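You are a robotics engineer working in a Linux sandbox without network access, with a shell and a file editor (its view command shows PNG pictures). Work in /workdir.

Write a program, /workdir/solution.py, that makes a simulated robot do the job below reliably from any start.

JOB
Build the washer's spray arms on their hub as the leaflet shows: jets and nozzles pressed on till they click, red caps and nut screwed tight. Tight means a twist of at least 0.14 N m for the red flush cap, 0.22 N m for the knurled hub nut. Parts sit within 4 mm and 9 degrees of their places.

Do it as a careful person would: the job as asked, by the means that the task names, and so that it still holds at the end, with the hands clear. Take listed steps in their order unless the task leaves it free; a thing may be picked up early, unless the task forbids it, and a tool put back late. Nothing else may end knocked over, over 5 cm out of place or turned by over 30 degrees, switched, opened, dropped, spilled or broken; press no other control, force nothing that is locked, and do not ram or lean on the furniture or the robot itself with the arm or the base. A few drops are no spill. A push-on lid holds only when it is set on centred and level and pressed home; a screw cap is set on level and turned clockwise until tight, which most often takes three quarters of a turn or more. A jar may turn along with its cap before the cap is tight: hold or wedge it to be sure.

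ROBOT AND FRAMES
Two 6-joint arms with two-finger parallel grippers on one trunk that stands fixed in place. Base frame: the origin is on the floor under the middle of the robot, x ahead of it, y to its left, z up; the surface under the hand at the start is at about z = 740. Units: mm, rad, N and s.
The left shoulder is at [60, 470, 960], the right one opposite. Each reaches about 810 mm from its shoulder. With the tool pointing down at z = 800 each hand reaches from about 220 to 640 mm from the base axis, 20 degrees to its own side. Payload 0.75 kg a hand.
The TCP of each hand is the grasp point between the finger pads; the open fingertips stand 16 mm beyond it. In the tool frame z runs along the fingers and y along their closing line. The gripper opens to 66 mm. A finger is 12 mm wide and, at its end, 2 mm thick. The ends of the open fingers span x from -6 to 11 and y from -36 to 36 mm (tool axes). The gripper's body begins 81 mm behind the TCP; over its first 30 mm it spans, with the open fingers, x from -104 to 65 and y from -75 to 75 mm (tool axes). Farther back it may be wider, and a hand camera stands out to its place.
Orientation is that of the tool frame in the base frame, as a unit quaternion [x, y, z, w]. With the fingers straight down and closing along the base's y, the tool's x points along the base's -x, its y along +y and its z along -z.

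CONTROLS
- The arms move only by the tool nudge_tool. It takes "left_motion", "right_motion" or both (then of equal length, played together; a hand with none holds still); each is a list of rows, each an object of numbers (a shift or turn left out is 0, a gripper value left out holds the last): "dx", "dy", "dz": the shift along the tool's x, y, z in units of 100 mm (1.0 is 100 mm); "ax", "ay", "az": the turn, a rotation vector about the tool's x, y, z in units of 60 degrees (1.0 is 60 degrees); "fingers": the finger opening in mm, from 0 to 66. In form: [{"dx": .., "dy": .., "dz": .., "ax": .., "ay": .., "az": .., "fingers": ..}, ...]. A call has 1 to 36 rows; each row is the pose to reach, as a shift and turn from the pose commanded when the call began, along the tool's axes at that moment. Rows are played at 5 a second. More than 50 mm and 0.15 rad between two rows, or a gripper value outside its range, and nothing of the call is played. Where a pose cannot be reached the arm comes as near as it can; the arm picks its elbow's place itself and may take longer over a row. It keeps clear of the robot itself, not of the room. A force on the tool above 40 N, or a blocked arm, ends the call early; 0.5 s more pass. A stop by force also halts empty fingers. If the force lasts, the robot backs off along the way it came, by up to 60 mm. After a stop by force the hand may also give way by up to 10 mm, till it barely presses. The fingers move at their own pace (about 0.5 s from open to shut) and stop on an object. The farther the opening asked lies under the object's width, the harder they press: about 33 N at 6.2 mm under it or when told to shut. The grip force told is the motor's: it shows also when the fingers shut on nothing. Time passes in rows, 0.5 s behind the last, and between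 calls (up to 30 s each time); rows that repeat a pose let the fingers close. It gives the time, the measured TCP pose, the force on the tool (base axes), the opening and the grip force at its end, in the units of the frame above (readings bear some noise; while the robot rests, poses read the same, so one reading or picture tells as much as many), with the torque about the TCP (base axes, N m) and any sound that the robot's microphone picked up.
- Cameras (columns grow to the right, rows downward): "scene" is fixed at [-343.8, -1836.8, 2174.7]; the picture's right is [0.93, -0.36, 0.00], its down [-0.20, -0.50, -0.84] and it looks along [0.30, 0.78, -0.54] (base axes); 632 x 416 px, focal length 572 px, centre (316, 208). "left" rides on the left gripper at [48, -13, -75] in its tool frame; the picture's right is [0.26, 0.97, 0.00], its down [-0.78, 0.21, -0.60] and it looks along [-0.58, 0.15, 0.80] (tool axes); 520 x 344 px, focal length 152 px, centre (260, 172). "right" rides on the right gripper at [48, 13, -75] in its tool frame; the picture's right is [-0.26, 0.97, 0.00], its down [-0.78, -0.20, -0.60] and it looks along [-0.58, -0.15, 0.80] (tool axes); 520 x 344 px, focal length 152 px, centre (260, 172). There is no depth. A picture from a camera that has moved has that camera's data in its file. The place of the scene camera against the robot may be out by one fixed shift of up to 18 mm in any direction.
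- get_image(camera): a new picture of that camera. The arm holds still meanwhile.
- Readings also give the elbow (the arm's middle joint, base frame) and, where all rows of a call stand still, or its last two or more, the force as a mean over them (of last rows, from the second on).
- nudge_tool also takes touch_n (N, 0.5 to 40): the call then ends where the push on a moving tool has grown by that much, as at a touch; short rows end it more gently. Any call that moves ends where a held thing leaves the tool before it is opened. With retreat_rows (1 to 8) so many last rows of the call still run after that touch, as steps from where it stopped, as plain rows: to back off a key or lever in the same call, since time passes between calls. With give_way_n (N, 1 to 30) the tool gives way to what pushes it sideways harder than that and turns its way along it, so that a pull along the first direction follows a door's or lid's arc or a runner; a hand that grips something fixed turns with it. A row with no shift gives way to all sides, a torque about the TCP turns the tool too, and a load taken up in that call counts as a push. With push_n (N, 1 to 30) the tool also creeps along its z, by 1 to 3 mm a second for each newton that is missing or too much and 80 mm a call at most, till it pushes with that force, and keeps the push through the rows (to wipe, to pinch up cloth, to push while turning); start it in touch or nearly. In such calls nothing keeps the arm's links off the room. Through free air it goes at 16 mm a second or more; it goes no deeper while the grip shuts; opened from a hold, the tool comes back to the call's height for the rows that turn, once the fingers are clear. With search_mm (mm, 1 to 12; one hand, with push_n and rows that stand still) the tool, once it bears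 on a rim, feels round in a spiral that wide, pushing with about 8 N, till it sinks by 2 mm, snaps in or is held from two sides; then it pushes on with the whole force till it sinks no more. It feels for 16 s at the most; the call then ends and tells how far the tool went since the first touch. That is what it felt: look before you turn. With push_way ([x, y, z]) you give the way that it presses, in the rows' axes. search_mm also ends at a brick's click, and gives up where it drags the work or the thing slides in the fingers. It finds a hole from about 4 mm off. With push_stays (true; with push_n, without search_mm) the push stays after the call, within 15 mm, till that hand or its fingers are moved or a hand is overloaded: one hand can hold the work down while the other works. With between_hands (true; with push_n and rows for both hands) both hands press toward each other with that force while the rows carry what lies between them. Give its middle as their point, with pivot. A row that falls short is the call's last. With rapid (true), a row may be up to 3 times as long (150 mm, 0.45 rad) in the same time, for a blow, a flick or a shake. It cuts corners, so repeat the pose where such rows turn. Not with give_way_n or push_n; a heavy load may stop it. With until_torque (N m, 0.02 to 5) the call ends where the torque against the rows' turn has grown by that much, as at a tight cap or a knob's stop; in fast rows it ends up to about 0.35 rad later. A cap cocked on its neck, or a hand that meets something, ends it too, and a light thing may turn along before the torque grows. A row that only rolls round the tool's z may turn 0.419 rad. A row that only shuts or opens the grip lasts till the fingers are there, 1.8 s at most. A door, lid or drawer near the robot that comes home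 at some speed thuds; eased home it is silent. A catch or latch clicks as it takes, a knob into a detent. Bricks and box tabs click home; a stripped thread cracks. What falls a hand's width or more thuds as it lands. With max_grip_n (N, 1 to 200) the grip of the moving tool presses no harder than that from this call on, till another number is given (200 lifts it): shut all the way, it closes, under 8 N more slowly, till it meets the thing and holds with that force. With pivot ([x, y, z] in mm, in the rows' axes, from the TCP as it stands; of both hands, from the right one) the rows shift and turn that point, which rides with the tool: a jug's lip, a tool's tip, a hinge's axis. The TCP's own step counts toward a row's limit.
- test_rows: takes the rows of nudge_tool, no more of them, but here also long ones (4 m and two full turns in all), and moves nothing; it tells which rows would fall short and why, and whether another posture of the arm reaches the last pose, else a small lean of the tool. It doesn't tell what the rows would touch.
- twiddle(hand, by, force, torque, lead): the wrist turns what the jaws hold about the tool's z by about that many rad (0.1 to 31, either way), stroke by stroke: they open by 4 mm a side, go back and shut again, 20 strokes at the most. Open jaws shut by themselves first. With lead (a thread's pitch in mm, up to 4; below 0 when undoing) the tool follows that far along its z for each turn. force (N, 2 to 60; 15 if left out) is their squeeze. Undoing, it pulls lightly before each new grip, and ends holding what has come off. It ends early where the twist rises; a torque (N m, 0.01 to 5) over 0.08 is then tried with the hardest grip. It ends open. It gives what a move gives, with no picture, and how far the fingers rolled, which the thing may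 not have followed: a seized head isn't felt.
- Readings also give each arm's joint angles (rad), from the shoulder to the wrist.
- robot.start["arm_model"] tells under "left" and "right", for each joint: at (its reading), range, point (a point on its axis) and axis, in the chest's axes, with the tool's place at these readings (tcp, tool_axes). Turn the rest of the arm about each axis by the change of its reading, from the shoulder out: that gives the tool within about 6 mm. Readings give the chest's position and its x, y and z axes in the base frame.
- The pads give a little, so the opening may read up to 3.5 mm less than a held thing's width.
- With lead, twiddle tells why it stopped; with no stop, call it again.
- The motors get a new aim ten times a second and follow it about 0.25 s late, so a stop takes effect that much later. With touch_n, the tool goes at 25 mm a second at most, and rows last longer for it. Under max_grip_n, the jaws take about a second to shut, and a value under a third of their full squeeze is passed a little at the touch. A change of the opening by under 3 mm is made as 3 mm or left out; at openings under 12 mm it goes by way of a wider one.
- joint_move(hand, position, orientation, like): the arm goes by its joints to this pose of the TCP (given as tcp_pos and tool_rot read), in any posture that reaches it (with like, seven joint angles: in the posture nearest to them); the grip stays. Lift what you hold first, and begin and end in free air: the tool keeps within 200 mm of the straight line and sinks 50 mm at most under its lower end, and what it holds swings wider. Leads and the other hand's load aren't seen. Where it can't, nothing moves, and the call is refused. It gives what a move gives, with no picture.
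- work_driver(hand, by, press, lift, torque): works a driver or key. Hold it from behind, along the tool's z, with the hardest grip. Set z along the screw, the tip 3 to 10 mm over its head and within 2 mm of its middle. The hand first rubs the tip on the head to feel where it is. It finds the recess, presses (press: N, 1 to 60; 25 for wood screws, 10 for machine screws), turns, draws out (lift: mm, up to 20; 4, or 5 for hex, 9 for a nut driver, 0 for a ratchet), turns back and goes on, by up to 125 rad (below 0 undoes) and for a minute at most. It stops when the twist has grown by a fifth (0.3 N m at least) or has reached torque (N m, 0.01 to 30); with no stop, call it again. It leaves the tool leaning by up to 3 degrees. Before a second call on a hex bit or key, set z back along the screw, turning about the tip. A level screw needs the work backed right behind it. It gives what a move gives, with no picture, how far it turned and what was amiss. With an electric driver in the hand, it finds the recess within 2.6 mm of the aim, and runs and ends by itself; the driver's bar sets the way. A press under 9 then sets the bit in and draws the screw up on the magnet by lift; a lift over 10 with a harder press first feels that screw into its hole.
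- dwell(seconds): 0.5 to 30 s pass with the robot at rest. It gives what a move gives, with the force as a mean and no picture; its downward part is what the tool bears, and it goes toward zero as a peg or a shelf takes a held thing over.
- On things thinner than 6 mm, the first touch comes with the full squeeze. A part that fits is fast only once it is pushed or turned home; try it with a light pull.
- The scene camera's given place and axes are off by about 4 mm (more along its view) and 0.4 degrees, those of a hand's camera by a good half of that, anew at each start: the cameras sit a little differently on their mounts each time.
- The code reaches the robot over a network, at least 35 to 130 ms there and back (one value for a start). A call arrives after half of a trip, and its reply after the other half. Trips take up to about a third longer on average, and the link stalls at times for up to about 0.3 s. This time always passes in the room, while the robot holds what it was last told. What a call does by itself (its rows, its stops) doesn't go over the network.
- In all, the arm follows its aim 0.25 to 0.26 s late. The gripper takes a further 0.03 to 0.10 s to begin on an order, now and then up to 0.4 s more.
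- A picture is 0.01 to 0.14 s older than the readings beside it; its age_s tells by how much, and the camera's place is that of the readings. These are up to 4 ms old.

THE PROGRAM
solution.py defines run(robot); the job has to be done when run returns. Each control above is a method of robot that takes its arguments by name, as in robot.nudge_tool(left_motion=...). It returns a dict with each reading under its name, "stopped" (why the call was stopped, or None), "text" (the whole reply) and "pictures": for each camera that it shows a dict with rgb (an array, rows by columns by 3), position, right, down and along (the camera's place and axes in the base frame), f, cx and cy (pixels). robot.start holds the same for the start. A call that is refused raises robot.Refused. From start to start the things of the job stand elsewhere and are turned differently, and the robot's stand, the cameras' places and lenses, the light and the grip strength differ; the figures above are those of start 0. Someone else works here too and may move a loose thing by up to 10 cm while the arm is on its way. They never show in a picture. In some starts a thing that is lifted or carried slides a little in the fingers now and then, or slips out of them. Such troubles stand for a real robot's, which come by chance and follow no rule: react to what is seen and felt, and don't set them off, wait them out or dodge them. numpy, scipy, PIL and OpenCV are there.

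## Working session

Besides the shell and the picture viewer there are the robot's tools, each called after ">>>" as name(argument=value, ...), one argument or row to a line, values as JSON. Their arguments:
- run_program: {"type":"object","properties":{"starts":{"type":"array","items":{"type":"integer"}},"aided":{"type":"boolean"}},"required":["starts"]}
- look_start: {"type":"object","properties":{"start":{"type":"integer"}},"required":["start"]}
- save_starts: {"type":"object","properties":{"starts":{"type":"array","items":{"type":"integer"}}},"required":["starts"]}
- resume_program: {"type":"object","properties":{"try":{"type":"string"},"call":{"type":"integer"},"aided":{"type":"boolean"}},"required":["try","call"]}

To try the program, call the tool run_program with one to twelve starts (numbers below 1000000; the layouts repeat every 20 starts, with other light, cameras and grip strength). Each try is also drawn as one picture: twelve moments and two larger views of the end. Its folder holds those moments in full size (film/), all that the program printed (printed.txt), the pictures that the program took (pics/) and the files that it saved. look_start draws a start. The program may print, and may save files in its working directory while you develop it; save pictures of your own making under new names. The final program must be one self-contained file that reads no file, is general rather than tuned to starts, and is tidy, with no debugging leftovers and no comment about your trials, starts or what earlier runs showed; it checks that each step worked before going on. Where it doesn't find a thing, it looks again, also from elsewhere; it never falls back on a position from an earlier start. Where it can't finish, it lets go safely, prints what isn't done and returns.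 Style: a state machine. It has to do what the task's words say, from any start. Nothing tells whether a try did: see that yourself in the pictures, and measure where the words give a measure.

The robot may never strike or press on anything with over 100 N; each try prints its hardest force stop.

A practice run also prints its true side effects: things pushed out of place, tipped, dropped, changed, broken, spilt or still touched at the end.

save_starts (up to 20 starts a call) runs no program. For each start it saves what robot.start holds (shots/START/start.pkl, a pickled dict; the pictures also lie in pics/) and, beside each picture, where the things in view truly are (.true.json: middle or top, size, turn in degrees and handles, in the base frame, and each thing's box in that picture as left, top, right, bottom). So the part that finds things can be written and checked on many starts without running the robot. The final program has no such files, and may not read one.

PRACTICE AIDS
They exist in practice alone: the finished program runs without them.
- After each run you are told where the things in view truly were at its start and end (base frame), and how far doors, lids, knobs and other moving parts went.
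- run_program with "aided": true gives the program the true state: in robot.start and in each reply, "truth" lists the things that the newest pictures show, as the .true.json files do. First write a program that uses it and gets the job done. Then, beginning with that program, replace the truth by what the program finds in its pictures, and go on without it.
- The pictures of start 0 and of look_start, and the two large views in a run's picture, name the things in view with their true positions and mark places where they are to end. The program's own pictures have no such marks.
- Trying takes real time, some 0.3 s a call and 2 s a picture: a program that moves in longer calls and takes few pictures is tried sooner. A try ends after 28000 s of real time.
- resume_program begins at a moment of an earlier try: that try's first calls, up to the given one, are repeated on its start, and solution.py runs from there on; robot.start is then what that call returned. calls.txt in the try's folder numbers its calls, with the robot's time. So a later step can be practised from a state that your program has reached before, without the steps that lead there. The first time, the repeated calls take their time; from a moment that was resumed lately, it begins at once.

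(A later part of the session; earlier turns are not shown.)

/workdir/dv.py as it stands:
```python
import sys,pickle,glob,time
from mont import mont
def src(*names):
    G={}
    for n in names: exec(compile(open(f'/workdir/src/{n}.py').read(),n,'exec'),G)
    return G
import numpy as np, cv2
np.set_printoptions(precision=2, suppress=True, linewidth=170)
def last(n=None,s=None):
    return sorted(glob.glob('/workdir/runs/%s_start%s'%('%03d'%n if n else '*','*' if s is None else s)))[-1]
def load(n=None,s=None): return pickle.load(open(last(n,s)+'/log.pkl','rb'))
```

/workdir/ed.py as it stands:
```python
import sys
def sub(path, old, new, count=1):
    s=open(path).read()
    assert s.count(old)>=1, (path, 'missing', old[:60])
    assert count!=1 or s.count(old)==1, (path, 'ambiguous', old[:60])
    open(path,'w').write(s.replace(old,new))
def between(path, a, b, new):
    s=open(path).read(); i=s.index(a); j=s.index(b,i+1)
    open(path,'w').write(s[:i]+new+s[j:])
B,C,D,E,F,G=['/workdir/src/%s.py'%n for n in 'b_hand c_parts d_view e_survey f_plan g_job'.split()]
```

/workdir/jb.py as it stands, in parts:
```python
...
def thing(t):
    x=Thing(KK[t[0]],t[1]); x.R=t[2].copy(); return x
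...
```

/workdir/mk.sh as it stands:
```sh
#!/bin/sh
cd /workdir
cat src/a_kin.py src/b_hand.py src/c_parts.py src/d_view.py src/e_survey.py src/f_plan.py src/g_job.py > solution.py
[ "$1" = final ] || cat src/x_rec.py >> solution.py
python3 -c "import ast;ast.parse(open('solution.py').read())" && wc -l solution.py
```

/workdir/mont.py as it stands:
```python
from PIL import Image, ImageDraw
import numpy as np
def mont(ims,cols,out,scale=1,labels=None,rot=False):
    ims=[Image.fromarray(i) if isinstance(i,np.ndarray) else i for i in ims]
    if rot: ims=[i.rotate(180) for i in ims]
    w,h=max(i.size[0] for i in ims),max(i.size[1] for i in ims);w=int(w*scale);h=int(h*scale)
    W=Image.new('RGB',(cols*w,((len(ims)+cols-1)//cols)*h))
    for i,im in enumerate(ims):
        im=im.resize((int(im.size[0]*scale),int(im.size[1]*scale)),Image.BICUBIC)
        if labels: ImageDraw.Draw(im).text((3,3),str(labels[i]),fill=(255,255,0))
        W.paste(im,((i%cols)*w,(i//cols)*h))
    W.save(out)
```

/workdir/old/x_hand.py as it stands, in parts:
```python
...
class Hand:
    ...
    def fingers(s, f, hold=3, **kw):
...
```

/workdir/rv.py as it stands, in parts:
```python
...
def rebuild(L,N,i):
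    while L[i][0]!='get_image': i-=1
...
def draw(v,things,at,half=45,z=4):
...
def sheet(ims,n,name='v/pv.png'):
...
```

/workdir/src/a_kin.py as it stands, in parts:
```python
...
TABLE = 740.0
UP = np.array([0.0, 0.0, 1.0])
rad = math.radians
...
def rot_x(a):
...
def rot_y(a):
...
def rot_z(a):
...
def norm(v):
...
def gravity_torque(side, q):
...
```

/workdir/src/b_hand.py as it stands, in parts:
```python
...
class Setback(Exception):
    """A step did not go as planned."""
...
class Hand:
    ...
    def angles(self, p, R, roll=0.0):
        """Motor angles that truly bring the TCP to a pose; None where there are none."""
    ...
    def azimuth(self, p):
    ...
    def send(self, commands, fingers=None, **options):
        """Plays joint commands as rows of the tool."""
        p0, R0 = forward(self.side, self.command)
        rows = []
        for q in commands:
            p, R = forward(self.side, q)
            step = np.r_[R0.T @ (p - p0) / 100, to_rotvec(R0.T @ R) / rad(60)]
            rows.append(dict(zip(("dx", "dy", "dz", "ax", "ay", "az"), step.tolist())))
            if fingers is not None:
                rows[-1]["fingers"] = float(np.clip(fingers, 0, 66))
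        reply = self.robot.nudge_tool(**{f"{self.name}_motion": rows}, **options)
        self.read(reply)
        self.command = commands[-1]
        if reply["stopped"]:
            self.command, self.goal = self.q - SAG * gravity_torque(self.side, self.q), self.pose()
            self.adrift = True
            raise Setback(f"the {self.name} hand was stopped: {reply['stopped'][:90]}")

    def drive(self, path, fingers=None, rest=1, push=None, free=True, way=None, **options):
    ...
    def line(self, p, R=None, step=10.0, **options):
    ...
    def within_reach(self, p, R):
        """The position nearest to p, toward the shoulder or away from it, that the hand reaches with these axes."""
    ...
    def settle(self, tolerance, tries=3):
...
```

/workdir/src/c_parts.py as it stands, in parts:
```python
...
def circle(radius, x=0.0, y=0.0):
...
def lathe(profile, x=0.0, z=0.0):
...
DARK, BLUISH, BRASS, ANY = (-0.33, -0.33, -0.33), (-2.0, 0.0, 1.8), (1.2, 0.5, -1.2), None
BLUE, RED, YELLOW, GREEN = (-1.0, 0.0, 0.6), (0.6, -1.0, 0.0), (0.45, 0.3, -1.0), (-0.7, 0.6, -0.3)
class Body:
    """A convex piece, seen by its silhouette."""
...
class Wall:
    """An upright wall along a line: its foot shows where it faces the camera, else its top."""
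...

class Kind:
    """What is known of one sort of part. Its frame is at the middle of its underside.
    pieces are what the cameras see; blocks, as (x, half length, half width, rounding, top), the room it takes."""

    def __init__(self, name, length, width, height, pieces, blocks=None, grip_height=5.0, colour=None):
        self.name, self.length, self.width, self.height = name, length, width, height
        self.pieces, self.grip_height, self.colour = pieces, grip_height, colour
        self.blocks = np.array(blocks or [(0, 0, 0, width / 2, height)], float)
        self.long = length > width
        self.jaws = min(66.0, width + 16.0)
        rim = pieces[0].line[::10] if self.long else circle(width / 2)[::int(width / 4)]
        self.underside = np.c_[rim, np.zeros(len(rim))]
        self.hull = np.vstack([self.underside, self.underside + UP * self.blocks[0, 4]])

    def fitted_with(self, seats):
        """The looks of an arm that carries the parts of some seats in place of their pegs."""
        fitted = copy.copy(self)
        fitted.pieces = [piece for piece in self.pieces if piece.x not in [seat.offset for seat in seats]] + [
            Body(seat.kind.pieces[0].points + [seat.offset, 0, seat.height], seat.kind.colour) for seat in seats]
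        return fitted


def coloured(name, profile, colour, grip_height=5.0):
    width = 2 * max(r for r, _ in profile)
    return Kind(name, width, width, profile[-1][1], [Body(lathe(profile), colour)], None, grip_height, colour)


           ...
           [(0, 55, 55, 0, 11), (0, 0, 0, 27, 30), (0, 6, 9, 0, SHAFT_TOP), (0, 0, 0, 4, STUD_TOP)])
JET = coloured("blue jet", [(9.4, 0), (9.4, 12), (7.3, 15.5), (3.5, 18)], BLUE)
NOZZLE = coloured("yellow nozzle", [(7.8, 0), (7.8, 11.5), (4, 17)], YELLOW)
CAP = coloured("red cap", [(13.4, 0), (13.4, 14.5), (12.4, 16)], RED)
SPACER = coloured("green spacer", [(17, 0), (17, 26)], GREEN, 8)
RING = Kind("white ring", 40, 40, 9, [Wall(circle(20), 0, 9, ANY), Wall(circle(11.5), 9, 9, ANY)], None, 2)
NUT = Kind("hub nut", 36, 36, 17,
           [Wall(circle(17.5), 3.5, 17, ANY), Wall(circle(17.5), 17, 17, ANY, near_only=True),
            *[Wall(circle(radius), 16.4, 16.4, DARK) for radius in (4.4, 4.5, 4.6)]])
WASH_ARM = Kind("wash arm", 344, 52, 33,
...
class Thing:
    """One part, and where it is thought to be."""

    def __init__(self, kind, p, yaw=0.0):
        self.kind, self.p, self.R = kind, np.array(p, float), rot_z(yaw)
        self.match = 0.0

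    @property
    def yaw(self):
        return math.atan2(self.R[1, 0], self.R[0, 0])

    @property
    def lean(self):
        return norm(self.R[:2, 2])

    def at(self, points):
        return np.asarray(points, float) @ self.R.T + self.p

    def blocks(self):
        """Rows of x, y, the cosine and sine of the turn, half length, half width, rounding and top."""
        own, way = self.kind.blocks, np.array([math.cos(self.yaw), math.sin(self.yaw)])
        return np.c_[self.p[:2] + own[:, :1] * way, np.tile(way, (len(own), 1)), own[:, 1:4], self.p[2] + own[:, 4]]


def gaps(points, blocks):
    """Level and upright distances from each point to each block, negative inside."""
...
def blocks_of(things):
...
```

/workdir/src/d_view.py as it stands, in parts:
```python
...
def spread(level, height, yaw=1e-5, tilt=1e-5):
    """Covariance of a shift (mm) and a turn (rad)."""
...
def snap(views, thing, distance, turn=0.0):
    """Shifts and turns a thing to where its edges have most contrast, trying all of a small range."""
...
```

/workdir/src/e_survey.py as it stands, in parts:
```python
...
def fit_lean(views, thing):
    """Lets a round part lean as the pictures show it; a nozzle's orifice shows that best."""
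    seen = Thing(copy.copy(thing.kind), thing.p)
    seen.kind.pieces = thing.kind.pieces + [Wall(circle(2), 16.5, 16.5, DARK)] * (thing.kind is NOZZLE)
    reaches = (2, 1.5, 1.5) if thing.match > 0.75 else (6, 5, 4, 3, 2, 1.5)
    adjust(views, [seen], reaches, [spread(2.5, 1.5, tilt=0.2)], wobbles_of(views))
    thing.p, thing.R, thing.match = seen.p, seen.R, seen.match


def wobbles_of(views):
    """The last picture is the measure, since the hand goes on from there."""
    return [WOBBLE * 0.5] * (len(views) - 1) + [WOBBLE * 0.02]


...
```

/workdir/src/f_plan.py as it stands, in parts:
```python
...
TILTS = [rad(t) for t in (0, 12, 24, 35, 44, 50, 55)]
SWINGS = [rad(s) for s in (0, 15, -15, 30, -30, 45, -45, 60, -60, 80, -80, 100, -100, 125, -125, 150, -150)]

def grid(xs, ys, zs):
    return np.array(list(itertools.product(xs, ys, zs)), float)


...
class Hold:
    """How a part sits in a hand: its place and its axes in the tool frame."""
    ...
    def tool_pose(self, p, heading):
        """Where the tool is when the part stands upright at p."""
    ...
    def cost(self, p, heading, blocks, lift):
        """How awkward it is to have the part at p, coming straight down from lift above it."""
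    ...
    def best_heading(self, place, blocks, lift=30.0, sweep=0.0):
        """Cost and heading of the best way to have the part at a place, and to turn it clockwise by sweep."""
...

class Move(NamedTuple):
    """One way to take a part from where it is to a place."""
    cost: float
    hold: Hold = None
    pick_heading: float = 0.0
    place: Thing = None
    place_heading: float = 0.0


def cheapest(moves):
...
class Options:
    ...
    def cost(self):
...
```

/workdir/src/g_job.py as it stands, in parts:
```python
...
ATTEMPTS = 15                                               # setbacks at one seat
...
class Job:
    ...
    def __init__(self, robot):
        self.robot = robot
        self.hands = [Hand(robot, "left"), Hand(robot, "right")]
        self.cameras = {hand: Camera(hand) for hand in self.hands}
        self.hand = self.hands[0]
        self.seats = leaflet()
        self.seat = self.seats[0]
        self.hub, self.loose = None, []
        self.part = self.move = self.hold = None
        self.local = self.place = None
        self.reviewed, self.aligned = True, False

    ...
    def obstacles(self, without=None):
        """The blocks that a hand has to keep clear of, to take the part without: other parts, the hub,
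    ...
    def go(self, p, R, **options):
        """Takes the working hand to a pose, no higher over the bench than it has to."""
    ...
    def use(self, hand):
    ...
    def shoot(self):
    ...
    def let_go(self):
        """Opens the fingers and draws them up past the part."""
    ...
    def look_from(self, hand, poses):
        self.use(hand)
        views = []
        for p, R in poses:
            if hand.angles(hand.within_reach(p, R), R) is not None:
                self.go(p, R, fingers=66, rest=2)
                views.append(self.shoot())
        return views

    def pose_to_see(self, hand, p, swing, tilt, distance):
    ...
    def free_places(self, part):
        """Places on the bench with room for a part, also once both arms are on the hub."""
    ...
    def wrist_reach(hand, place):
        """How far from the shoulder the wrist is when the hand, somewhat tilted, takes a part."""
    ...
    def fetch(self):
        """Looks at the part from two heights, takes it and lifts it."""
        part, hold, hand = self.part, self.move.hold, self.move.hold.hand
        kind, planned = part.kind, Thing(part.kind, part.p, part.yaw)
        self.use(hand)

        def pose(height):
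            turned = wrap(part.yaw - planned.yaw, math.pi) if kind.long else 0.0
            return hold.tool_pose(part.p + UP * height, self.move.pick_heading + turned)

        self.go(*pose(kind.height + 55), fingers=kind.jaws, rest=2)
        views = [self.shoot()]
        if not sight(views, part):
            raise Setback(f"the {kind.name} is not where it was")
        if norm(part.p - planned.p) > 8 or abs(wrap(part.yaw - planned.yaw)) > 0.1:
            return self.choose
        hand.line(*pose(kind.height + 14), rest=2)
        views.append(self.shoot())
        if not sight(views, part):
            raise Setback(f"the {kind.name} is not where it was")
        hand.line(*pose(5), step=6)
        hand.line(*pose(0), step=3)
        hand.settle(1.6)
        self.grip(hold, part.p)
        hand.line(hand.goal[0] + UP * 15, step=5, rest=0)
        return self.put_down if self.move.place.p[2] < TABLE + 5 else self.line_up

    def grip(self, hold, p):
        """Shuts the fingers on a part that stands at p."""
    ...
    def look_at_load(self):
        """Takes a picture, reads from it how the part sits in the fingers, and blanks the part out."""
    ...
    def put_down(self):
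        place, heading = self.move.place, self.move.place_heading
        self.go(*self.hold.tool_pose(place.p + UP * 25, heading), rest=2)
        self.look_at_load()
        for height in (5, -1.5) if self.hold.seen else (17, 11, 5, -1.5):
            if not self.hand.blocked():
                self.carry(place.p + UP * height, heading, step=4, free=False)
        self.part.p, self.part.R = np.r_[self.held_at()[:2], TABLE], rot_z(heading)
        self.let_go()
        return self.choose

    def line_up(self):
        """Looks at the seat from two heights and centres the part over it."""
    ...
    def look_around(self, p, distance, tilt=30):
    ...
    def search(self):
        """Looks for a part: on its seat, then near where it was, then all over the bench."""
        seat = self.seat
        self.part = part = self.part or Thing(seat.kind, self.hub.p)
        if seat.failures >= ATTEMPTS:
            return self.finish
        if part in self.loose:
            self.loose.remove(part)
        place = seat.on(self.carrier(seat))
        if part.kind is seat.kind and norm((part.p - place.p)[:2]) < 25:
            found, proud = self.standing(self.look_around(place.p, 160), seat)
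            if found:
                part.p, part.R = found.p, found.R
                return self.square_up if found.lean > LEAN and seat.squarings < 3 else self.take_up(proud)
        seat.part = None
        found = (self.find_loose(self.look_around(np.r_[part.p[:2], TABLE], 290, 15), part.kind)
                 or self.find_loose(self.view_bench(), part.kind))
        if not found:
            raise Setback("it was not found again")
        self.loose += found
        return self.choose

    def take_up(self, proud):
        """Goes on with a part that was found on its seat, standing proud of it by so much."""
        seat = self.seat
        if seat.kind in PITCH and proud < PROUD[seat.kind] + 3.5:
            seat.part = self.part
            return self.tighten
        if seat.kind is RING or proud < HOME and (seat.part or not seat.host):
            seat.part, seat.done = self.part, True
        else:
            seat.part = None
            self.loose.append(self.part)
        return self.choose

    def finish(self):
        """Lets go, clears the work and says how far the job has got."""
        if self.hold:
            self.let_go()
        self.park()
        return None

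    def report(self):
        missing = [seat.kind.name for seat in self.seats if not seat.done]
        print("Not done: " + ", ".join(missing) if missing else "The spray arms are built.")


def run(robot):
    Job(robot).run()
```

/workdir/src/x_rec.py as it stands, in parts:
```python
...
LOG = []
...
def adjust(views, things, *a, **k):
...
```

```bash
cd /workdir && python3 tr.py 40 33 197 222 -d -a | cut -c1-150 | grep -v "adj wash arm.*m 0.[0-3]" | head -60; python3 - <<'EOF'
from dv import *
L,N=load(40,33)
for i in range(197,222):
    n,kw,r=L[i]
    if n=='get_image': print(i,[(t['name'][:9],t['centre'],t['tilt'],t['yaw']) for t in r.get('truth',[]) if ('wash' in t['name'] or 'hub' in t['name']) ])
EOF
```

```text
   197 drive r at [352.1 16.7 761.8] miss [-0.2 -0.3 0.1] [-0.1 0.1 -0.0] F [-4 -5 -1] T [0.30 -0.15 -0.03] op 51.5  
   198 drive r at [349.3 10.2 747.1] miss [-1.5 -4.0 -8.2] [-1.3 0.5 0.0] F [2 3 -5] T [0.09 -0.01 0.00] op 51.5  
198 380s >line_up  r seat 1
   199 drive r at [515.1 -114.4 892.9] miss [3.4 -3.8 -4.1] [-0.1 0.2 -0.4] F [-9 -7 -3] T [0.00 0.06 -0.12] op 51.5  
   200 adj wash arm [515.8 -113.8 892.0] moved [0.1 -0.0 -0.3] [1.2 -0.4 0.2] m 0.97
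   200 hold [2.6 -0.1 21.7] [0.4 178.8 0.6]
   200 adj hub [465.9 -104.0 740.0] moved [2.1 0.5 -0.0] [0.0 -0.0 0.0] m 0.95
   201 drive r at [468.8 -106.3 882.4] miss [2.7 -2.2 -0.5] [-0.2 -0.6 -0.2] F [11 9 -2] T [0.01 0.08 0.09] op 51.5  
   202 adj wash arm [469.7 -105.7 882.5] moved [0.1 -0.1 -0.2] [1.0 -0.2 0.2] m 0.90
   202 hold [2.7 -0.1 21.6] [0.3 178.9 0.3]
   202 adj hub [464.8 -104.5 740.0] moved [1.0 -0.0 -0.0] [0.0 -0.0 -0.0] m 0.97
   203 drive r at [467.5 -103.9 867.8] miss [2.6 0.5 8.9] [0.4 -0.4 -0.2] F [3 1 9] T [-0.16 0.23 0.06] op 51.5  
203 388s !line_up Setback('it meets something above its seat')
203 388s >recover  r seat 1
   204 drive r at [467.7 -103.8 869.6] miss [0.2 0.1 1.8] [0.1 -0.0 -0.0] F [0 1 -2] T [-0.02 0.05 -0.01] op 51.5  
   205 drive r at [467.0 -104.6 890.3] miss [-0.6 -0.7 -1.1] [-0.5 0.3 0.0] F [-4 -2 -4] T [0.07 -0.06 0.08] op 51.5  
205 390s >line_up  r seat 1
   206 drive r at [507.7 -112.9 897.0] miss [-1.6 -0.3 0.0] [-0.3 0.3 0.2] F [-10 -7 -3] T [0.04 -0.05 -0.12] op 51.5  
   207 adj wash arm [508.5 -112.5 896.4] moved [-0.0 -0.2 -0.2] [1.0 -0.1 0.2] m 0.95
   207 hold [2.7 -0.0 21.6] [0.4 179.0 0.2]
   207 adj hub [466.7 -103.9 739.9] moved [2.9 0.6 -0.1] [0.0 0.0 0.1] m 1.00
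   208 drive r at [468.8 -105.0 880.5] miss [2.1 -1.0 -2.4] [-0.1 -0.2 -0.2] F [12 10 -2] T [-0.01 0.01 0.09] op 51.5  
   209 adj wash arm [469.9 -104.1 880.2] moved [0.1 -0.0 -0.3] [1.0 -0.2 0.3] m 0.92
   209 hold [2.6 -0.1 21.7] [0.4 179.0 0.3]
   209 adj hub [464.9 -104.5 739.9] moved [1.2 0.1 -0.1] [0.0 -0.0 0.1] m 0.99
   210 drive r at [466.7 -105.0 867.7] miss [1.6 -0.7 8.8] [0.5 -0.5 -0.3] F [4 3 12] T [-0.25 0.16 0.10] op 51.5  
210 397s !line_up Setback('it meets something above its seat')
210 397s >recover  r seat 1
   211 drive r at [466.4 -105.3 868.2] miss [-0.3 -0.3 0.5] [-0.0 0.0 -0.0] F [5 4 -2] T [-0.04 0.04 0.02] op 51.5  
   212 drive r at [465.2 -106.5 889.5] miss [-1.1 -1.0 -1.9] [-0.4 0.4 0.0] F [6 5 -3] T [0.00 0.06 0.00] op 51.5  
212 399s >line_up  r seat 1
   213 drive r at [507.6 -112.2 896.7] miss [-1.7 0.3 -0.3] [-0.2 0.2 0.2] F [-11 -7 -3] T [0.00 -0.08 -0.08] op 51.5  
   214 adj wash arm [508.4 -111.8 896.4] moved [0.1 -0.1 -0.3] [1.0 -0.2 0.2] m 0.96
   214 hold [2.6 -0.1 21.7] [0.4 179.0 0.4]
   214 adj hub [466.4 -104.1 740.0] moved [2.6 0.4 -0.0] [0.0 0.0 0.1] m 0.98
   215 drive r at [467.5 -103.6 882.4] miss [1.1 0.5 -0.6] [-0.1 -0.1 -0.3] F [11 10 -2] T [-0.06 0.03 0.06] op 51.5  
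   216 adj wash arm [468.9 -103.1 882.1] moved [0.1 -0.0 -0.3] [1.0 -0.3 0.3] m 0.94
   216 hold [2.6 -0.1 21.7] [0.4 179.0 0.4]
   216 adj hub [465.0 -104.6 740.0] moved [1.2 -0.1 0.0] [0.0 0.0 0.0] m 1.00
   217 drive r at [464.4 -104.9 860.7] miss [-0.6 -0.3 1.7] [0.1 0.0 0.1] F [1 1 1] T [0.00 0.06 -0.04] op 51.5  
217 406s >slide_on  r seat 1
   218 drive r at [465.8 -103.5 852.8] miss [0.8 1.0 8.8] [0.2 -0.2 0.1] F [4 2 11] T [-0.20 0.31 -0.06] op 51.5  
   219 drive r at [465.8 -104.2 852.8] miss [-1.2 0.3 8.8] [0.1 -0.2 0.1] F [1 1 13] T [-0.34 0.27 0.00] op 51.5  
   220 drive r at [465.6 -103.3 852.8] miss [-0.4 -0.3 8.8] [0.0 -0.1 -0.0] F [-5 -4 9] T [-0.19 0.16 -0.02] op 51.5  
   221 drive r at [465.8 -102.9 852.9] miss [1.6 0.0 8.9] [0.2 -0.5 0.1] F [3 2 12] T [-0.30 0.31 -0.03] op 51.5  
   222 drive r at [465.6 -107.5 852.8] miss [2.4 -2.9 8.8] [-0.0 -0.4 -0.3] F [3 0 13] T [-0.23 0.26 0.03] op 51.5  
200 [('grey wash', [520.0, -110.0, 907.0], 1, -90.0), ('knurled h', [584.0, -48.0, 748.0], 0, 147.0)]
202 [('grey wash', [476.0, -101.0, 898.0], 1, -90.0), ('knurled h', [584.0, -48.0, 748.0], 0, 147.0)]
207 [('grey wash', [513.0, -109.0, 912.0], 1, -90.0), ('knurled h', [584.0, -48.0, 748.0], 0, 147.0)]
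209 [('grey wash', [476.0, -99.0, 896.0], 0, -90.0), ('knurled h', [584.0, -48.0, 748.0], 0, 147.0)]
214 [('grey wash', [513.0, -108.0, 912.0], 1, -90.0), ('knurled h', [584.0, -48.0, 748.0], 0, 147.0)]
216 [('grey wash', [475.0, -98.0, 898.0], 0, -90.0), ('knurled h', [584.0, -48.0, 748.0], 0, 147.0)]
```

```bash
cd /workdir && python3 - <<'EOF'
from rv import *
ims=[]
for run,s,calls in ((40,39,(644,646,662,954,956,996,998,1000)),):
    L,N=load(run,s)
    for i in calls:
        v=rebuild(L,N,i)
        t=[t for t in L[v.index][2]['truth'] if 'nut' in t['name']]
        at=np.array(t[0]['centre']) if t else np.array([420,50,862.])
        ims.append(draw(v,[],at,half=40,z=4))
sheet(ims,4)
EOF
```

```text
(no output)
```

View /workdir/v/pv.png

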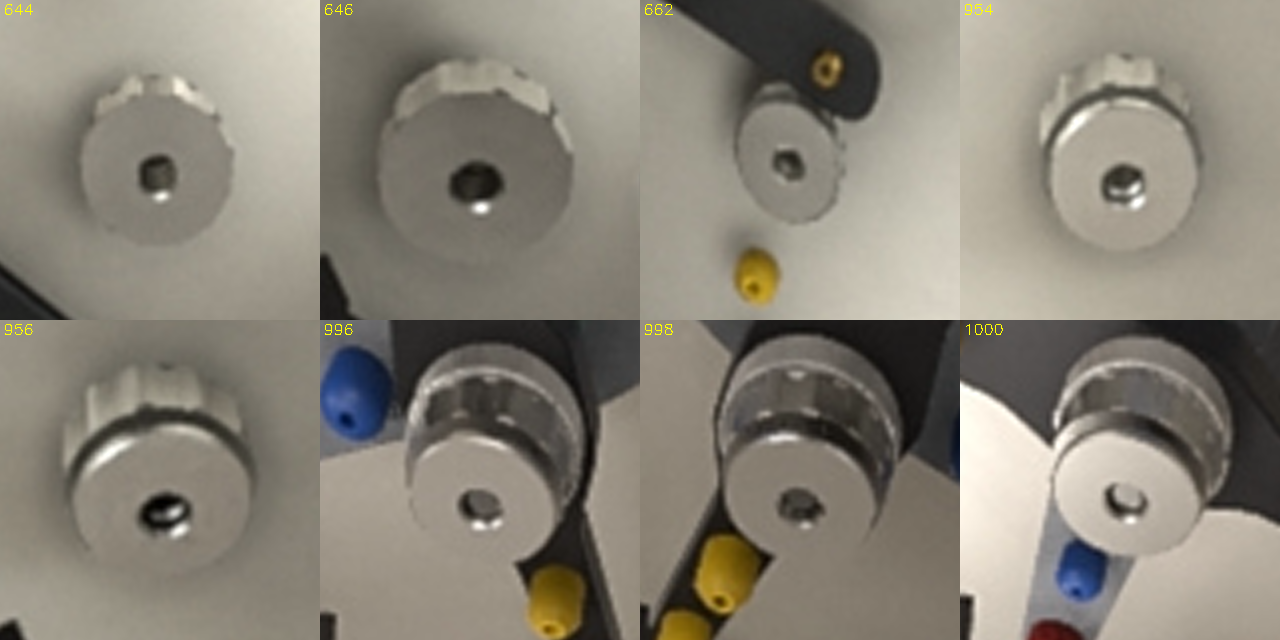

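```bash
cd /workdir && cat > /tmp/e.py <<'EOF'
from ed import *
sub(B,'''        if reply["stopped"]:
            self.command, self.goal = self.q - SAG * gravity_torque(self.side, self.q), self.pose()
            self.adrift = True
            raise Setback(f"the {self.name} hand was stopped: {reply['stopped'][:90]}")
''','''        stopped = reply["stopped"] or next((key for key in reply if "out of reach" in key), None)
        if stopped:
            self.command, self.goal = self.q - SAG * gravity_torque(self.side, self.q), self.pose()
            self.adrift = True
            raise Setback(stopped.split(";")[0])
''')
sub(G,'''        self.use(hand)
        views = []
        for p, R in poses:
            if hand.angles(hand.within_reach(p, R), R) is not None:
                self.go(p, R, fingers=66, rest=2)
                views.append(self.shoot())
        return views
''','''        """Pictures from some poses, each tipped a little where the wrist would be straight."""
        self.use(hand)
        views = []
        for p, axes in poses:
            for R in (axes, axes @ rot_y(0.2), axes @ rot_y(-0.2)):
                q = hand.angles(hand.within_reach(p, R), R)
                if q is not None and abs(q[4]) > 0.15:
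                    self.go(p, R, fingers=66, rest=2)
                    views.append(self.shoot())
                    break
        return views
''')
sub(E,'reaches = (2, 1.5, 1.5) if','reaches = (3, 2, 1.5, 1.5) if')
EOF
PYTHONPATH=. python3 /tmp/e.py && cat > feas.py <<'EOF'
from dv import *
G=src('a_kin','b_hand','c_parts','d_view','e_survey','f_plan','g_job'); globals().update({k:v for k,v in G.items() if not k.startswith('__')})
class Rob:
    def __init__(s,L): s.start=L[0][2]; s.Refused=KeyError
KK={x.name:x for x in G.values() if isinstance(x,Kind)}
def th(t):
    x=Thing(KK[t[0]],t[1]); x.R=t[2].copy(); return x
def job(run,start,seat):
    L,N=load(run,start); i,_,k=[x for x in N if x[1]=='<choose' and x[2]['seat']==seat][0]
    J=Job(Rob(L)); J.hub=th(k['hub']); J.loose=[th(t) for t in k['loose']]
    for s,t in zip(J.seats,k['mounted']): s.part=th(t); s.done=True
    J.seat=J.seats[seat]; return J
if __name__=='__main__':
  rng=np.random.default_rng(0)
  for start,seat,kind in((39,17,NUT),(38,12,NOZZLE),(42,17,NUT)):
    J=job(40,start,seat); part=[t for t in J.loose if t.kind is kind][0]; blocks=J.obstacles(part); res=[]
    while len(res)<150:
        p=J.hub.p+[rng.uniform(-200,200),rng.uniform(-350,350),0]
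        if gaps(p[None],blocks_of([J.hub]+[t for t in J.loose if t is not part]))[0].min()<kind.width/2+3: continue
        h=rng.uniform(0,6.28); row=[]
        for tilts in (((0,50),(math.pi,-40)),((0,50),(math.pi,-40),(0,35),(math.pi,-20),(0,24)),[(a,t) for a in(0,math.pi) for t in(0,24,44)]):
            row.append(min(Hold(hand,kind,rad(t)).cost(p,h+a,blocks,30) for hand in J.hands for a,t in tilts)<40)
        row.append(min(Hold(hand,kind,rad(t)).best_heading(Thing(kind,p),blocks)[0] for hand in J.hands for t in(50,-40))<40)
        row.append(min(Hold(hand,kind,rad(t)).best_heading(Thing(kind,p),blocks)[0] for hand in J.hands for t in(-40,))<40)
        res.append(row)
    print(start,kind.name,np.mean(res,0))
EOF
time python3 feas.py
```

```text
39 hub nut [0.4  0.53 0.75 0.89 0.88]
38 yellow nozzle [0.39 0.47 0.65 0.8  0.73]
42 hub nut [0.47 0.57 0.78 0.9  0.86]
real	0m15.815s
user	0m15.801s
sys	0m0.111s
```

```bash
cd /workdir && cat > /tmp/e.py <<'EOF'
from ed import *
sub(C,'''class Kind:
''','''class Face(Wall):
    """A circle on a round part's top, or with z at 0 on its underside; it shows when turned to the camera."""

    def __init__(self, radius, z, colour=DARK):
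        super().__init__(circle(radius), z, z, colour)

    def edges(self, view, p, R):
        return super().edges(view, p, R if self.top else R @ rot_x(math.pi))


class Kind:
''')
sub(C,'''    def __init__(self, name, length, width, height, pieces, blocks=None, grip_height=5.0, colour=None):
        self.name, self.length, self.width, self.height = name, length, width, height
        self.pieces, self.grip_height, self.colour = pieces, grip_height, colour
''','''    def __init__(self, name, length, width, height, pieces, blocks=None, grip_height=5.0, colour=None, all_round=()):
        self.name, self.length, self.width, self.height = name, length, width, height
        self.pieces, self.grip_height, self.colour, self.all_round = pieces, grip_height, colour, all_round
''')
sub(C,'''    pieces are what the cameras see; blocks, as (x, half length, half width, rounding, top), the room it takes."""''',
'''    pieces are what the cameras see of it upright, and all_round what they see of it whichever way up it is;
    blocks, as (x, half length, half width, rounding, top), are the room it takes."""''')
sub(C,'''    def fitted_with(self, seats):
        """The looks of an arm that carries the parts of some seats in place of their pegs."""
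        fitted = copy.copy(self)
        fitted.pieces = [piece for piece in self.pieces if piece.x not in [seat.offset for seat in seats]] + [
            Body(seat.kind.pieces[0].points + [seat.offset, 0, seat.height], seat.kind.colour) for seat in seats]
        return fitted


def coloured(name, profile, colour, grip_height=5.0):
    width = 2 * max(r for r, _ in profile)
    return Kind(name, width, width, profile[-1][1], [Body(lathe(profile), colour)], None, grip_height, colour)
''','''    def drawn_as(self, pieces):
        drawn = copy.copy(self)
        drawn.pieces = pieces
        return drawn

    def fitted_with(self, seats):
        """The looks of an arm that carries the parts of some seats in place of their pegs."""
        return self.drawn_as([piece for piece in self.pieces if piece.x not in [seat.offset for seat in seats]] + [
            Body(seat.kind.pieces[0].points + [seat.offset, 0, seat.height], seat.kind.colour) for seat in seats])


def coloured(name, profile, colour, faces=(), grip_height=5.0):
    width, body = 2 * max(r for r, _ in profile), Body(lathe(profile), colour)
    return Kind(name, width, width, profile[-1][1], [body], None, grip_height, colour, [body, *faces])
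''')
sub(C,'(3.5, 18)], BLUE)','(3.5, 18)], BLUE)')
sub(C,'(4, 17)], YELLOW)','(4, 17)], YELLOW, [Face(2, 16.5)])')
sub(C,'GREEN, 8)','GREEN, grip_height=8)')
sub(C,'''for radius in (4.4, 4.5, 4.6)]])''','''for radius in (4.4, 4.5, 4.6)]],
           all_round=[Body(lathe([(15.5, 0), (17.5, 3.5), (17.5, 17)]), ANY), Face(17.5, 17, ANY), Face(15, 0, ANY),
                      Face(4.5, 16.4), Face(4.5, 0)])''')
sub(E,'''    seen = Thing(copy.copy(thing.kind), thing.p)
    seen.kind.pieces = thing.kind.pieces + [Wall(circle(2), 16.5, 16.5, DARK)] * (thing.kind is NOZZLE)
''','''    seen = Thing(thing.kind.drawn_as(thing.kind.all_round), thing.p)
''')
sub(E,'''def wobbles_of(views):''','''def find_posture(views, kind, p):
    """A round part near p on the bench as pictures show it: upright, upside down or on its side; None if they do not."""
    tries = []
    for quarters, yaw in [(0, 0), (2, 0)] + [(1, eighths * math.pi / 4) for eighths in range(8)]:
        seen = Thing(kind.drawn_as(kind.all_round), p)
        seen.R = rot_z(yaw) @ rot_y(quarters * math.pi / 2)
        seen.p = np.r_[p[:2], TABLE + kind.middle_height(quarters)] - seen.R[:, 2] * kind.height / 2
        for view in views:
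            view.wobble = np.zeros(6)
            view.place()
        snap(views[:1], seen, 8)
        adjust(views, [seen], (4, 3, 2, 1.5), [spread(4, 0.7, 0.4 if quarters == 1 else 1e-5)], wobbles_of(views))
        tries.append(seen)
    best = max(tries, key=lambda seen: seen.match + 0.03 * seen.R[2, 2])
    return best if best.match > 0.5 else None


def wobbles_of(views):''')
sub(C,'''    def drawn_as(self, pieces):''','''    def middle_height(self, quarters):
        """How high its middle is over the bench when it has toppled by so many quarter turns."""
        return (self.width if quarters % 2 else self.height) / 2

    def drawn_as(self, pieces):''')
sub(C,'''    def at(self, points):
        return np.asarray''','''    @property
    def footing(self):
        """The place on the bench under its middle."""
        return np.r_[self.at([0, 0, self.kind.height / 2])[:2], TABLE]

    def at(self, points):
        return np.asarray''')
sub(F,'''class Move(NamedTuple):''','''class Pinch(Hold):
    """A hold on the very middle of a round part that has toppled by so many quarter turns toward the heading."""

    def __init__(self, hand, kind, tilt, quarters):
        super().__init__(hand, kind, tilt)
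        self.p = FINGERTIP - self.R[:, 2] * kind.middle_height(quarters)
        self.quarters, self.seen = quarters, False


def quarter_turn(hand, kind, quarters):
    """The holds in which a toppled part is taken and then left a quarter turn nearer to upright."""
    first, last = (rad(50), rad(-40)) if quarters < 0 else (rad(-40), rad(50))
    return Pinch(hand, kind, first, quarters), Pinch(hand, kind, last, quarters - np.sign(quarters))


class Move(NamedTuple):''')
sub(F,'''def grid(''','''FINGERTIP = np.array([3.8, 0.0, 12.8])


def grid(''')
sub(F,'''-150)]


FINGERTIP''','''-150)]
FINGERTIP''')
open(F,'a').write('''

def plan_righting(hand, kind, toppled, places, blocks):
    """A hand's ways to bring a toppled part to one of some places: a quarter turn nearer to upright, or as it lies,
    so that it can be turned from there. Yields the hold to take it in, and the move with the hold to leave it in."""
    def round_about(p):
        return [hand.azimuth(p) + swing for swing in SWINGS]

    spot, top = toppled.footing, toppled.R[:, 2]
    for sign in (1, -1):
        quarters = sign * (2 if top[2] < -0.7 else 1)
        headings = round_about(spot) if top[2] < -0.7 else [math.atan2(sign * top[1], sign * top[0])]
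        for take, leave in [quarter_turn(hand, kind, quarters)] + [[Pinch(hand, kind, tilt, quarters)] * 2 for tilt in TILTS[::2]]:
            cost, heading = min((take.cost(spot, heading, blocks, 30), heading) for heading in headings)
            holds = [leave, quarter_turn(hand, kind, leave.quarters)[0]] if leave.quarters else [leave]
            if cost < math.inf:
                yield take, cheapest(
                    Move(cost + 30 * abs(leave.quarters) + sum(hold.cost(place.p, there, blocks, 30) for hold in holds),
                         leave, heading, place, there) for place in places for there in round_about(place.p))
''')
sub(G,'''        hand.line(*pose(5), step=6)
        hand.line(*pose(0), step=3)
        hand.settle(1.6)
        self.grip(hold, part.p)
        hand.line(hand.goal[0] + UP * 15, step=5, rest=0)
        return self.put_down if self.move.place.p[2] < TABLE + 5 else self.line_up
''','''        self.pick(hold, *pose(0))
        return self.put_down if self.move.place.p[2] < TABLE + 5 else self.line_up

    def pick(self, hold, tcp, R):
        """Comes down to a pose, shuts the fingers on the part and lifts it a little."""
        hand = self.hand
        hand.line(tcp + UP * 5, R, step=6)
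        hand.line(tcp, R, step=3)
        hand.settle(1.6)
        self.grip(hold, self.part.p)
        hand.line(hand.goal[0] + UP * 15, step=5, rest=0)
''')
sub(G,'''        place, heading = self.move.place, self.move.place_heading
        self.go(*self.hold.tool_pose(place.p + UP * 25, heading), rest=2)
        self.look_at_load()
        for height in (5, -1.5) if self.hold.seen else (17, 11, 5, -1.5):''','''        """Sets the held part on the bench; the more slowly if it is not seen to sit upright in the fingers."""
        hold, place, heading = self.hold, self.move.place, self.move.place_heading
        self.go(*hold.tool_pose(place.p + UP * 25, heading), rest=2)
        if not isinstance(hold, Pinch):
            self.look_at_load()
        for height in (5, -1.5) if hold.seen else (17, 11, 5, -1.5):''')
sub(G,'''        self.let_go()
        return self.choose

    def line_up''','''        self.let_go()
        return self.choose if hold.seen else self.examine

    def line_up''')
sub(G,'''        self.loose += found
        return self.choose
''','''        self.loose += found
        self.part = found[0]
        return self.examine

    def examine(self):
        """Looks from three sides which way up a loose part is."""
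        part = self.part
        if not part.kind.all_round:
            return self.choose
        self.posture = find_posture(self.look_around(part.p, 170), part.kind, part.p)
        if self.posture is None:
            raise Setback(f"the {part.kind.name} is not seen clearly")
        part.p = self.posture.footing
        upright = self.posture.R[2, 2] > 0.7 or part.kind is SPACER and self.posture.R[2, 2] < -0.7
        return self.choose if upright else self.turn_up

    def turn_up(self):
        """Takes a toppled part with the hand tilted one way, to set it down with the hand tilted the other way."""
        part, blocks, plans = self.part, self.obstacles(self.part), []
        self.seat.failures += 1
        for hand in self.hands:
            places = sorted(self.free_places(part), key=lambda place: abs(self.wrist_reach(hand, place) - 290) - 4 * place.match)
            plans += plan_righting(hand, part.kind, self.posture, places[:24:3], blocks)
        take, self.move = min(plans, key=lambda plan: plan[1].cost, default=(None, Move(math.inf)))
        if self.move.cost == math.inf or self.seat.failures > ATTEMPTS:
            raise Setback(f"the {part.kind.name} has toppled, and no hand can stand it up")
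        self.use(take.hand)
        self.go(*take.tool_pose(part.p + UP * 45, self.move.pick_heading), fingers=part.kind.jaws, rest=2)
        views = [self.shoot()]
        adjust(views, [self.posture], (4, 3, 2, 1.5), [spread(3, 0.7)], wobbles_of(views))
        part.p = self.posture.footing
        self.pick(take, *take.tool_pose(part.p, self.move.pick_heading))
        self.hold = self.move.hold
        return self.put_down
''')
sub(G,'self.local = self.place = None','self.local = self.place = self.posture = None')
EOF
PYTHONPATH=. python3 /tmp/e.py && ./mk.sh && cat > /tmp/x5.py <<'EOF'

def hook(J):
    todo=[NUT,NOZZLE,CAP,JET,SPACER,NUT,NOZZLE]
    st=dict(stage=0)
    def choose():
        J.seat.failures=0
        if not todo: return J.finish
        kind=todo.pop(0); st['stage']=0
        parts=[t for t in J.loose if t.kind is kind]
        J.part=parts[len(todo)%len(parts)]; print('==',kind.name)
        return J.examine
    ex=J.examine
    def examine():
        nxt=ex(); P=J.posture; kind=J.part.kind
        tr=[(t['centre'],t['tilt']) for t in LOG[-1][2].get('truth',[]) if kind.name.split()[-1] in t['name'] and norm(np.array(t['centre'][:2])-J.part.p[:2])<30]
        print(len(LOG)-1,'seen',P.footing,P.R[:,2],'m %.2f'%P.match,'true',tr)
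        st['stage']+=1
        if st['stage']==1 or st['stage']==2 and kind in(NUT,CAP) and abs(P.R[2,2])<.5:
            P.p=P.at([0,0,kind.height]); P.R=P.R@rot_x(math.pi); return J.turn_up
        return nxt
    J.choose=choose; J.examine=examine; J.survey=choose
EOF
python3 mkres.py 40 39 0 /tmp/x5.py
```

```text
1993 solution.py
1993 solution.py
resume try=040_start39 call=74
```

>>> resume_program(
  try="040_start39",
  call=74,
  aided=true,
)

```text
start 39: the program ran to its end; ended at 970 s after 345 calls; force stops 0; side effects: none; picture: runs/042_start39/film.png
truly, at the start (base frame, mm): grey wash arm middle [447.0, 299.0, 756.0], turned 0.0 degrees; black rinse arm middle [470.0, -167.0, 752.0], turned -8.0 degrees; green spacer middle [466.0, 160.0, 753.0], turned -161.0 degrees; white thrust ring middle [556.0, -37.0, 744.0], turned 47.0 degrees; white thrust ring middle [590.0, 117.0, 744.0], turned 122.0 degrees; blue jet middle [435.0, 513.0, 749.0], turned 134.0 degrees; blue jet middle [289.0, 367.0, 749.0], turned -56.0 degrees; blue jet middle [451.0, 381.0, 749.0], turned 57.0 degrees; red flush cap middle [319.0, 240.0, 748.0], turned -96.0 degrees; red flush cap middle [275.0, 454.0, 748.0], turned -170.0 degrees; yellow nozzle middle [334.0, -298.0, 748.0], turned 68.0 degrees; yellow nozzle middle [272.0, -52.0, 748.0], turned -42.0 degrees; yellow nozzle middle [268.0, -242.0, 748.0], turned 53.0 degrees; yellow nozzle middle [352.0, -83.0, 748.0], turned -140.0 degrees; yellow nozzle middle [548.0, -249.0, 748.0], turned 84.0 degrees; yellow nozzle middle [344.0, -47.0, 748.0], turned -83.0 degrees
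truly, at the end (base frame, mm): grey wash arm middle [447.0, 299.0, 756.0], turned 0.0 degrees; black rinse arm middle [470.0, -167.0, 752.0], turned -8.0 degrees; green spacer middle [271.0, 129.0, 753.0], turned -129.0 degrees; white thrust ring middle [556.0, -37.0, 744.0], turned 47.0 degrees; white thrust ring middle [590.0, 117.0, 744.0], turned 122.0 degrees; blue jet middle [381.0, 206.0, 749.0], turned 75.0 degrees; blue jet middle [289.0, 367.0, 749.0], turned -56.0 degrees; blue jet middle [451.0, 381.0, 749.0], turned 57.0 degrees; red flush cap middle [445.0, 448.0, 748.0], turned 44.0 degrees; yellow nozzle middle [268.0, -242.0, 748.0], turned 53.0 degrees; yellow nozzle middle [352.0, -83.0, 748.0], turned -140.0 degrees; knurled hub nut middle [375.0, 447.0, 748.0], turned 132.0 degrees; red clip middle [350.0, -565.0, 752.0], turned -90.0 degrees; blue stacking post middle [420.0, -570.0, 775.0], turned -90.0 degrees; green divider middle [415.0, -636.0, 776.0], turned 0.0 degrees; blue stacking post middle [490.0, -570.0, 775.0], turned -90.0 degrees
== hub nut
8 seen [312.36  39.71 740.  ] [ 0. -0.  1.] m 0.80 true [([312.0, 39.0, 748.0], 0)]
31 seen [481.35 450.45 740.  ] [ 1.   -0.07  0.  ] m 0.80 true [([481.0, 447.0, 758.0], 90)]
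52 seen [338.72 414.01 740.  ] [-0.  0.  1.] m 0.80 true [([338.0, 410.0, 748.0], 180)]
== yellow nozzle
59 seen [ 336.5  -297.94  740.  ] [-0. -0.  1.] m 1.00 true [([334.0, -298.0, 748.0], 0)]
80 seen [ 451.79 -307.48  740.  ] [-0.93 -0.37 -0.  ] m 0.91 true [([449.0, -308.0, 748.0], 90)]
101 seen [ 453.69 -346.27  740.  ] [-0. -0.  1.] m 1.00 true [([451.0, -347.0, 748.0], 0)]
== red cap
108 seen [320.82 241.02 740.  ] [0. 0. 1.] m 1.00 true [([319.0, 240.0, 748.0], 0)]
129 seen [481.35 462.62 740.  ] [ 1.   -0.04  0.  ] m 1.00 true [([480.0, 459.0, 754.0], 90)]
150 seen [446.19 451.89 740.  ] [-0. -0.  1.] m 1.00 true [([445.0, 448.0, 748.0], 0)]
== blue jet
156 seen [435.2  516.58 740.  ] [-0. -0.  1.] m 1.00 true [([435.0, 513.0, 749.0], 0)]
177 seen [343.09 134.1  740.  ] [ 0.65  0.76 -0.  ] m 1.00 true [([341.0, 133.0, 749.0], 90)]
198 seen [383.01 207.04 740.  ] [-0. -0.  1.] m 1.00 true [([381.0, 206.0, 749.0], 0)]
== green spacer
204 seen [468.12 161.97 740.  ] [-0. -0.  1.] m 1.00 true [([466.0, 160.0, 753.0], 0)]
225 seen [303.8  131.32 740.  ] [-0.36  0.93  0.  ] m 1.00 true [([302.0, 131.0, 757.0], 90)]
246 seen [273.3  129.02 740.  ] [-0.  0.  1.] m 1.00 true [([271.0, 129.0, 753.0], 180)]
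== hub nut
252 seen [338.21 413.64 740.  ] [-0. -0.  1.] m 0.72 true [([338.0, 410.0, 748.0], 180)]
273 seen [350.06 179.27 740.  ] [-0.87  0.49  0.  ] m 0.74 true [([348.0, 178.0, 757.0], 90)]
295 seen [375.47 449.96 740.  ] [-0.  0.  1.] m 0.75 true [([375.0, 447.0, 748.0], 0)]
== yellow nozzle
302 seen [ 550.11 -246.95  740.  ] [-0. -0.  1.] m 1.00 true [([548.0, -249.0, 748.0], 0)]
323 seen [ 374.07 -226.67  740.  ] [ 0.39  0.92 -0.  ] m 1.00 true [([372.0, -227.0, 748.0], 90)]
344 seen [ 447.06 -271.23  740.  ] [-0. -0.  1.] m 1.00 true [([445.0, -272.0, 748.0], 0)]
Not done: white ring, wash arm, blue jet, blue jet, blue jet, blue jet, red cap, red cap, green spacer, rinse arm, yellow nozzle, yellow nozzle, yellow nozzle, yellow nozzle, yellow nozzle, yellow nozzle, white ring, hub nut
```

```bash
cd /workdir && python3 - <<'EOF'
from rv import *
L,N=load(42,39)
ims=[]
for i,nm in ((8,'nut'),(52,'nut'),(252,'nut'),(295,'nut'),(31,'nut'),(273,'nut'),(129,'cap'),(80,'nozzle')):
    calls=[j for j in range(i+1) if L[j][0]=='get_image'][-3:]
    k=[k for j,t,k in N if t=='<examine' and j==i][0]
    for j in calls:
        v=rebuild(L,N,j); ims.append(draw(v,[],k['part'][1]+[0,0,10],half=26,z=4))
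sheet(ims,6)
EOF
```

```text
(no output)
```

View /workdir/v/pv.png

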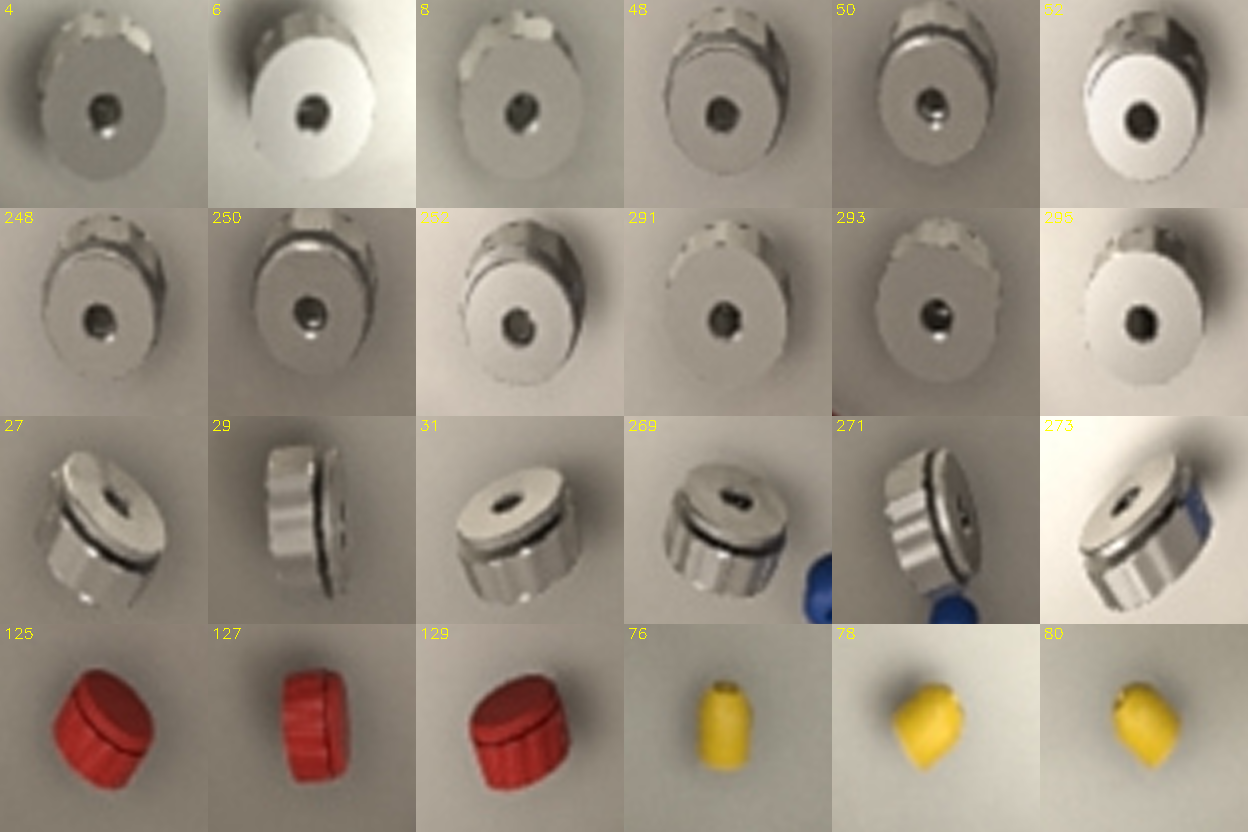

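```bash
cd /workdir && cat > pos.py <<'EOF'
from rv import *
def cases(run,start,name=None):
    L,N=load(run,start)
    for j,t,k in N:
        if t=='>examine': k0=k
        if t in('<examine','!examine') and (not name or name in k['part'][0]):
            calls=[c for c in range(j+1) if L[c][0]=='get_image'][-3:]
            tr=[x for c in calls for x in L[c][2].get('truth',[]) if k['part'][0].split()[-1] in x['name'] and np.linalg.norm(np.array(x['centre'][:2])-k['part'][1][:2])<30]
            yield j,[rebuild(L,N,c) for c in calls],thing(k0['part']),tr[0]['tilt'] if tr else None
def tries(views,kind,p):
    out=[]
    for quarters, yaw in [(0, 0), (2, 0)] + [(1, e * math.pi / 4) for e in range(8)]:
        seen = Thing(kind.drawn_as(kind.all_round), p)
        seen.R = rot_z(yaw) @ rot_y(quarters * math.pi / 2)
        seen.p = np.r_[p[:2], TABLE + kind.middle_height(quarters)] - seen.R[:, 2] * kind.height / 2
        for view in views:
            view.wobble = np.zeros(6); view.place()
        snap(views[:1], seen, 8)
        adjust(views, [seen], (4, 3, 2, 1.5), [spread(4, 0.7, 0.4 if quarters == 1 else 1e-5)], wobbles_of(views))
        seen.w=[v.wobble.copy() for v in views]
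        out.append(seen)
    return out
def setw(views,t):
    for v,w in zip(views,t.w): v.wobble=w; v.place()
if __name__=='__main__':
    ims=[]
    for j,views,part,tilt in cases(42,39,'nut'):
        T=tries(views,NUT,part.p)
        print(j,tilt,np.array([t.match for t in T]))
        for t in T[:2] if tilt!=90 else sorted(T[2:],key=lambda t:-t.match)[:1]+[max([u for u in T[2:] if u.R[:,2]@max(T[2:],key=lambda t:t.match).R[:,2]<0],key=lambda t:t.match)]:
            setw(views,t)
            ims+=[draw(v,[t],t.footing+[0,0,10],half=26,z=4) for v in views]
    sheet(ims,6)
EOF
python3 pos.py
```

```text
8 0 [0.78 0.56 0.3  0.4  0.39 0.33 0.34 0.4  0.37 0.34]
31 90 [0.26 0.28 0.81 0.34 0.34 0.32 0.68 0.35 0.35 0.33]
52 180 [0.78 0.83 0.54 0.35 0.41 0.43 0.5  0.45 0.32 0.39]
252 180 [0.72 0.74 0.44 0.29 0.35 0.39 0.45 0.26 0.34 0.46]
273 90 [0.29 0.45 0.58 0.42 0.38 0.75 0.52 0.35 0.18 0.31]
295 0 [0.75 0.53 0.34 0.26 0.25 0.33 0.28 0.28 0.36 0.41]
```

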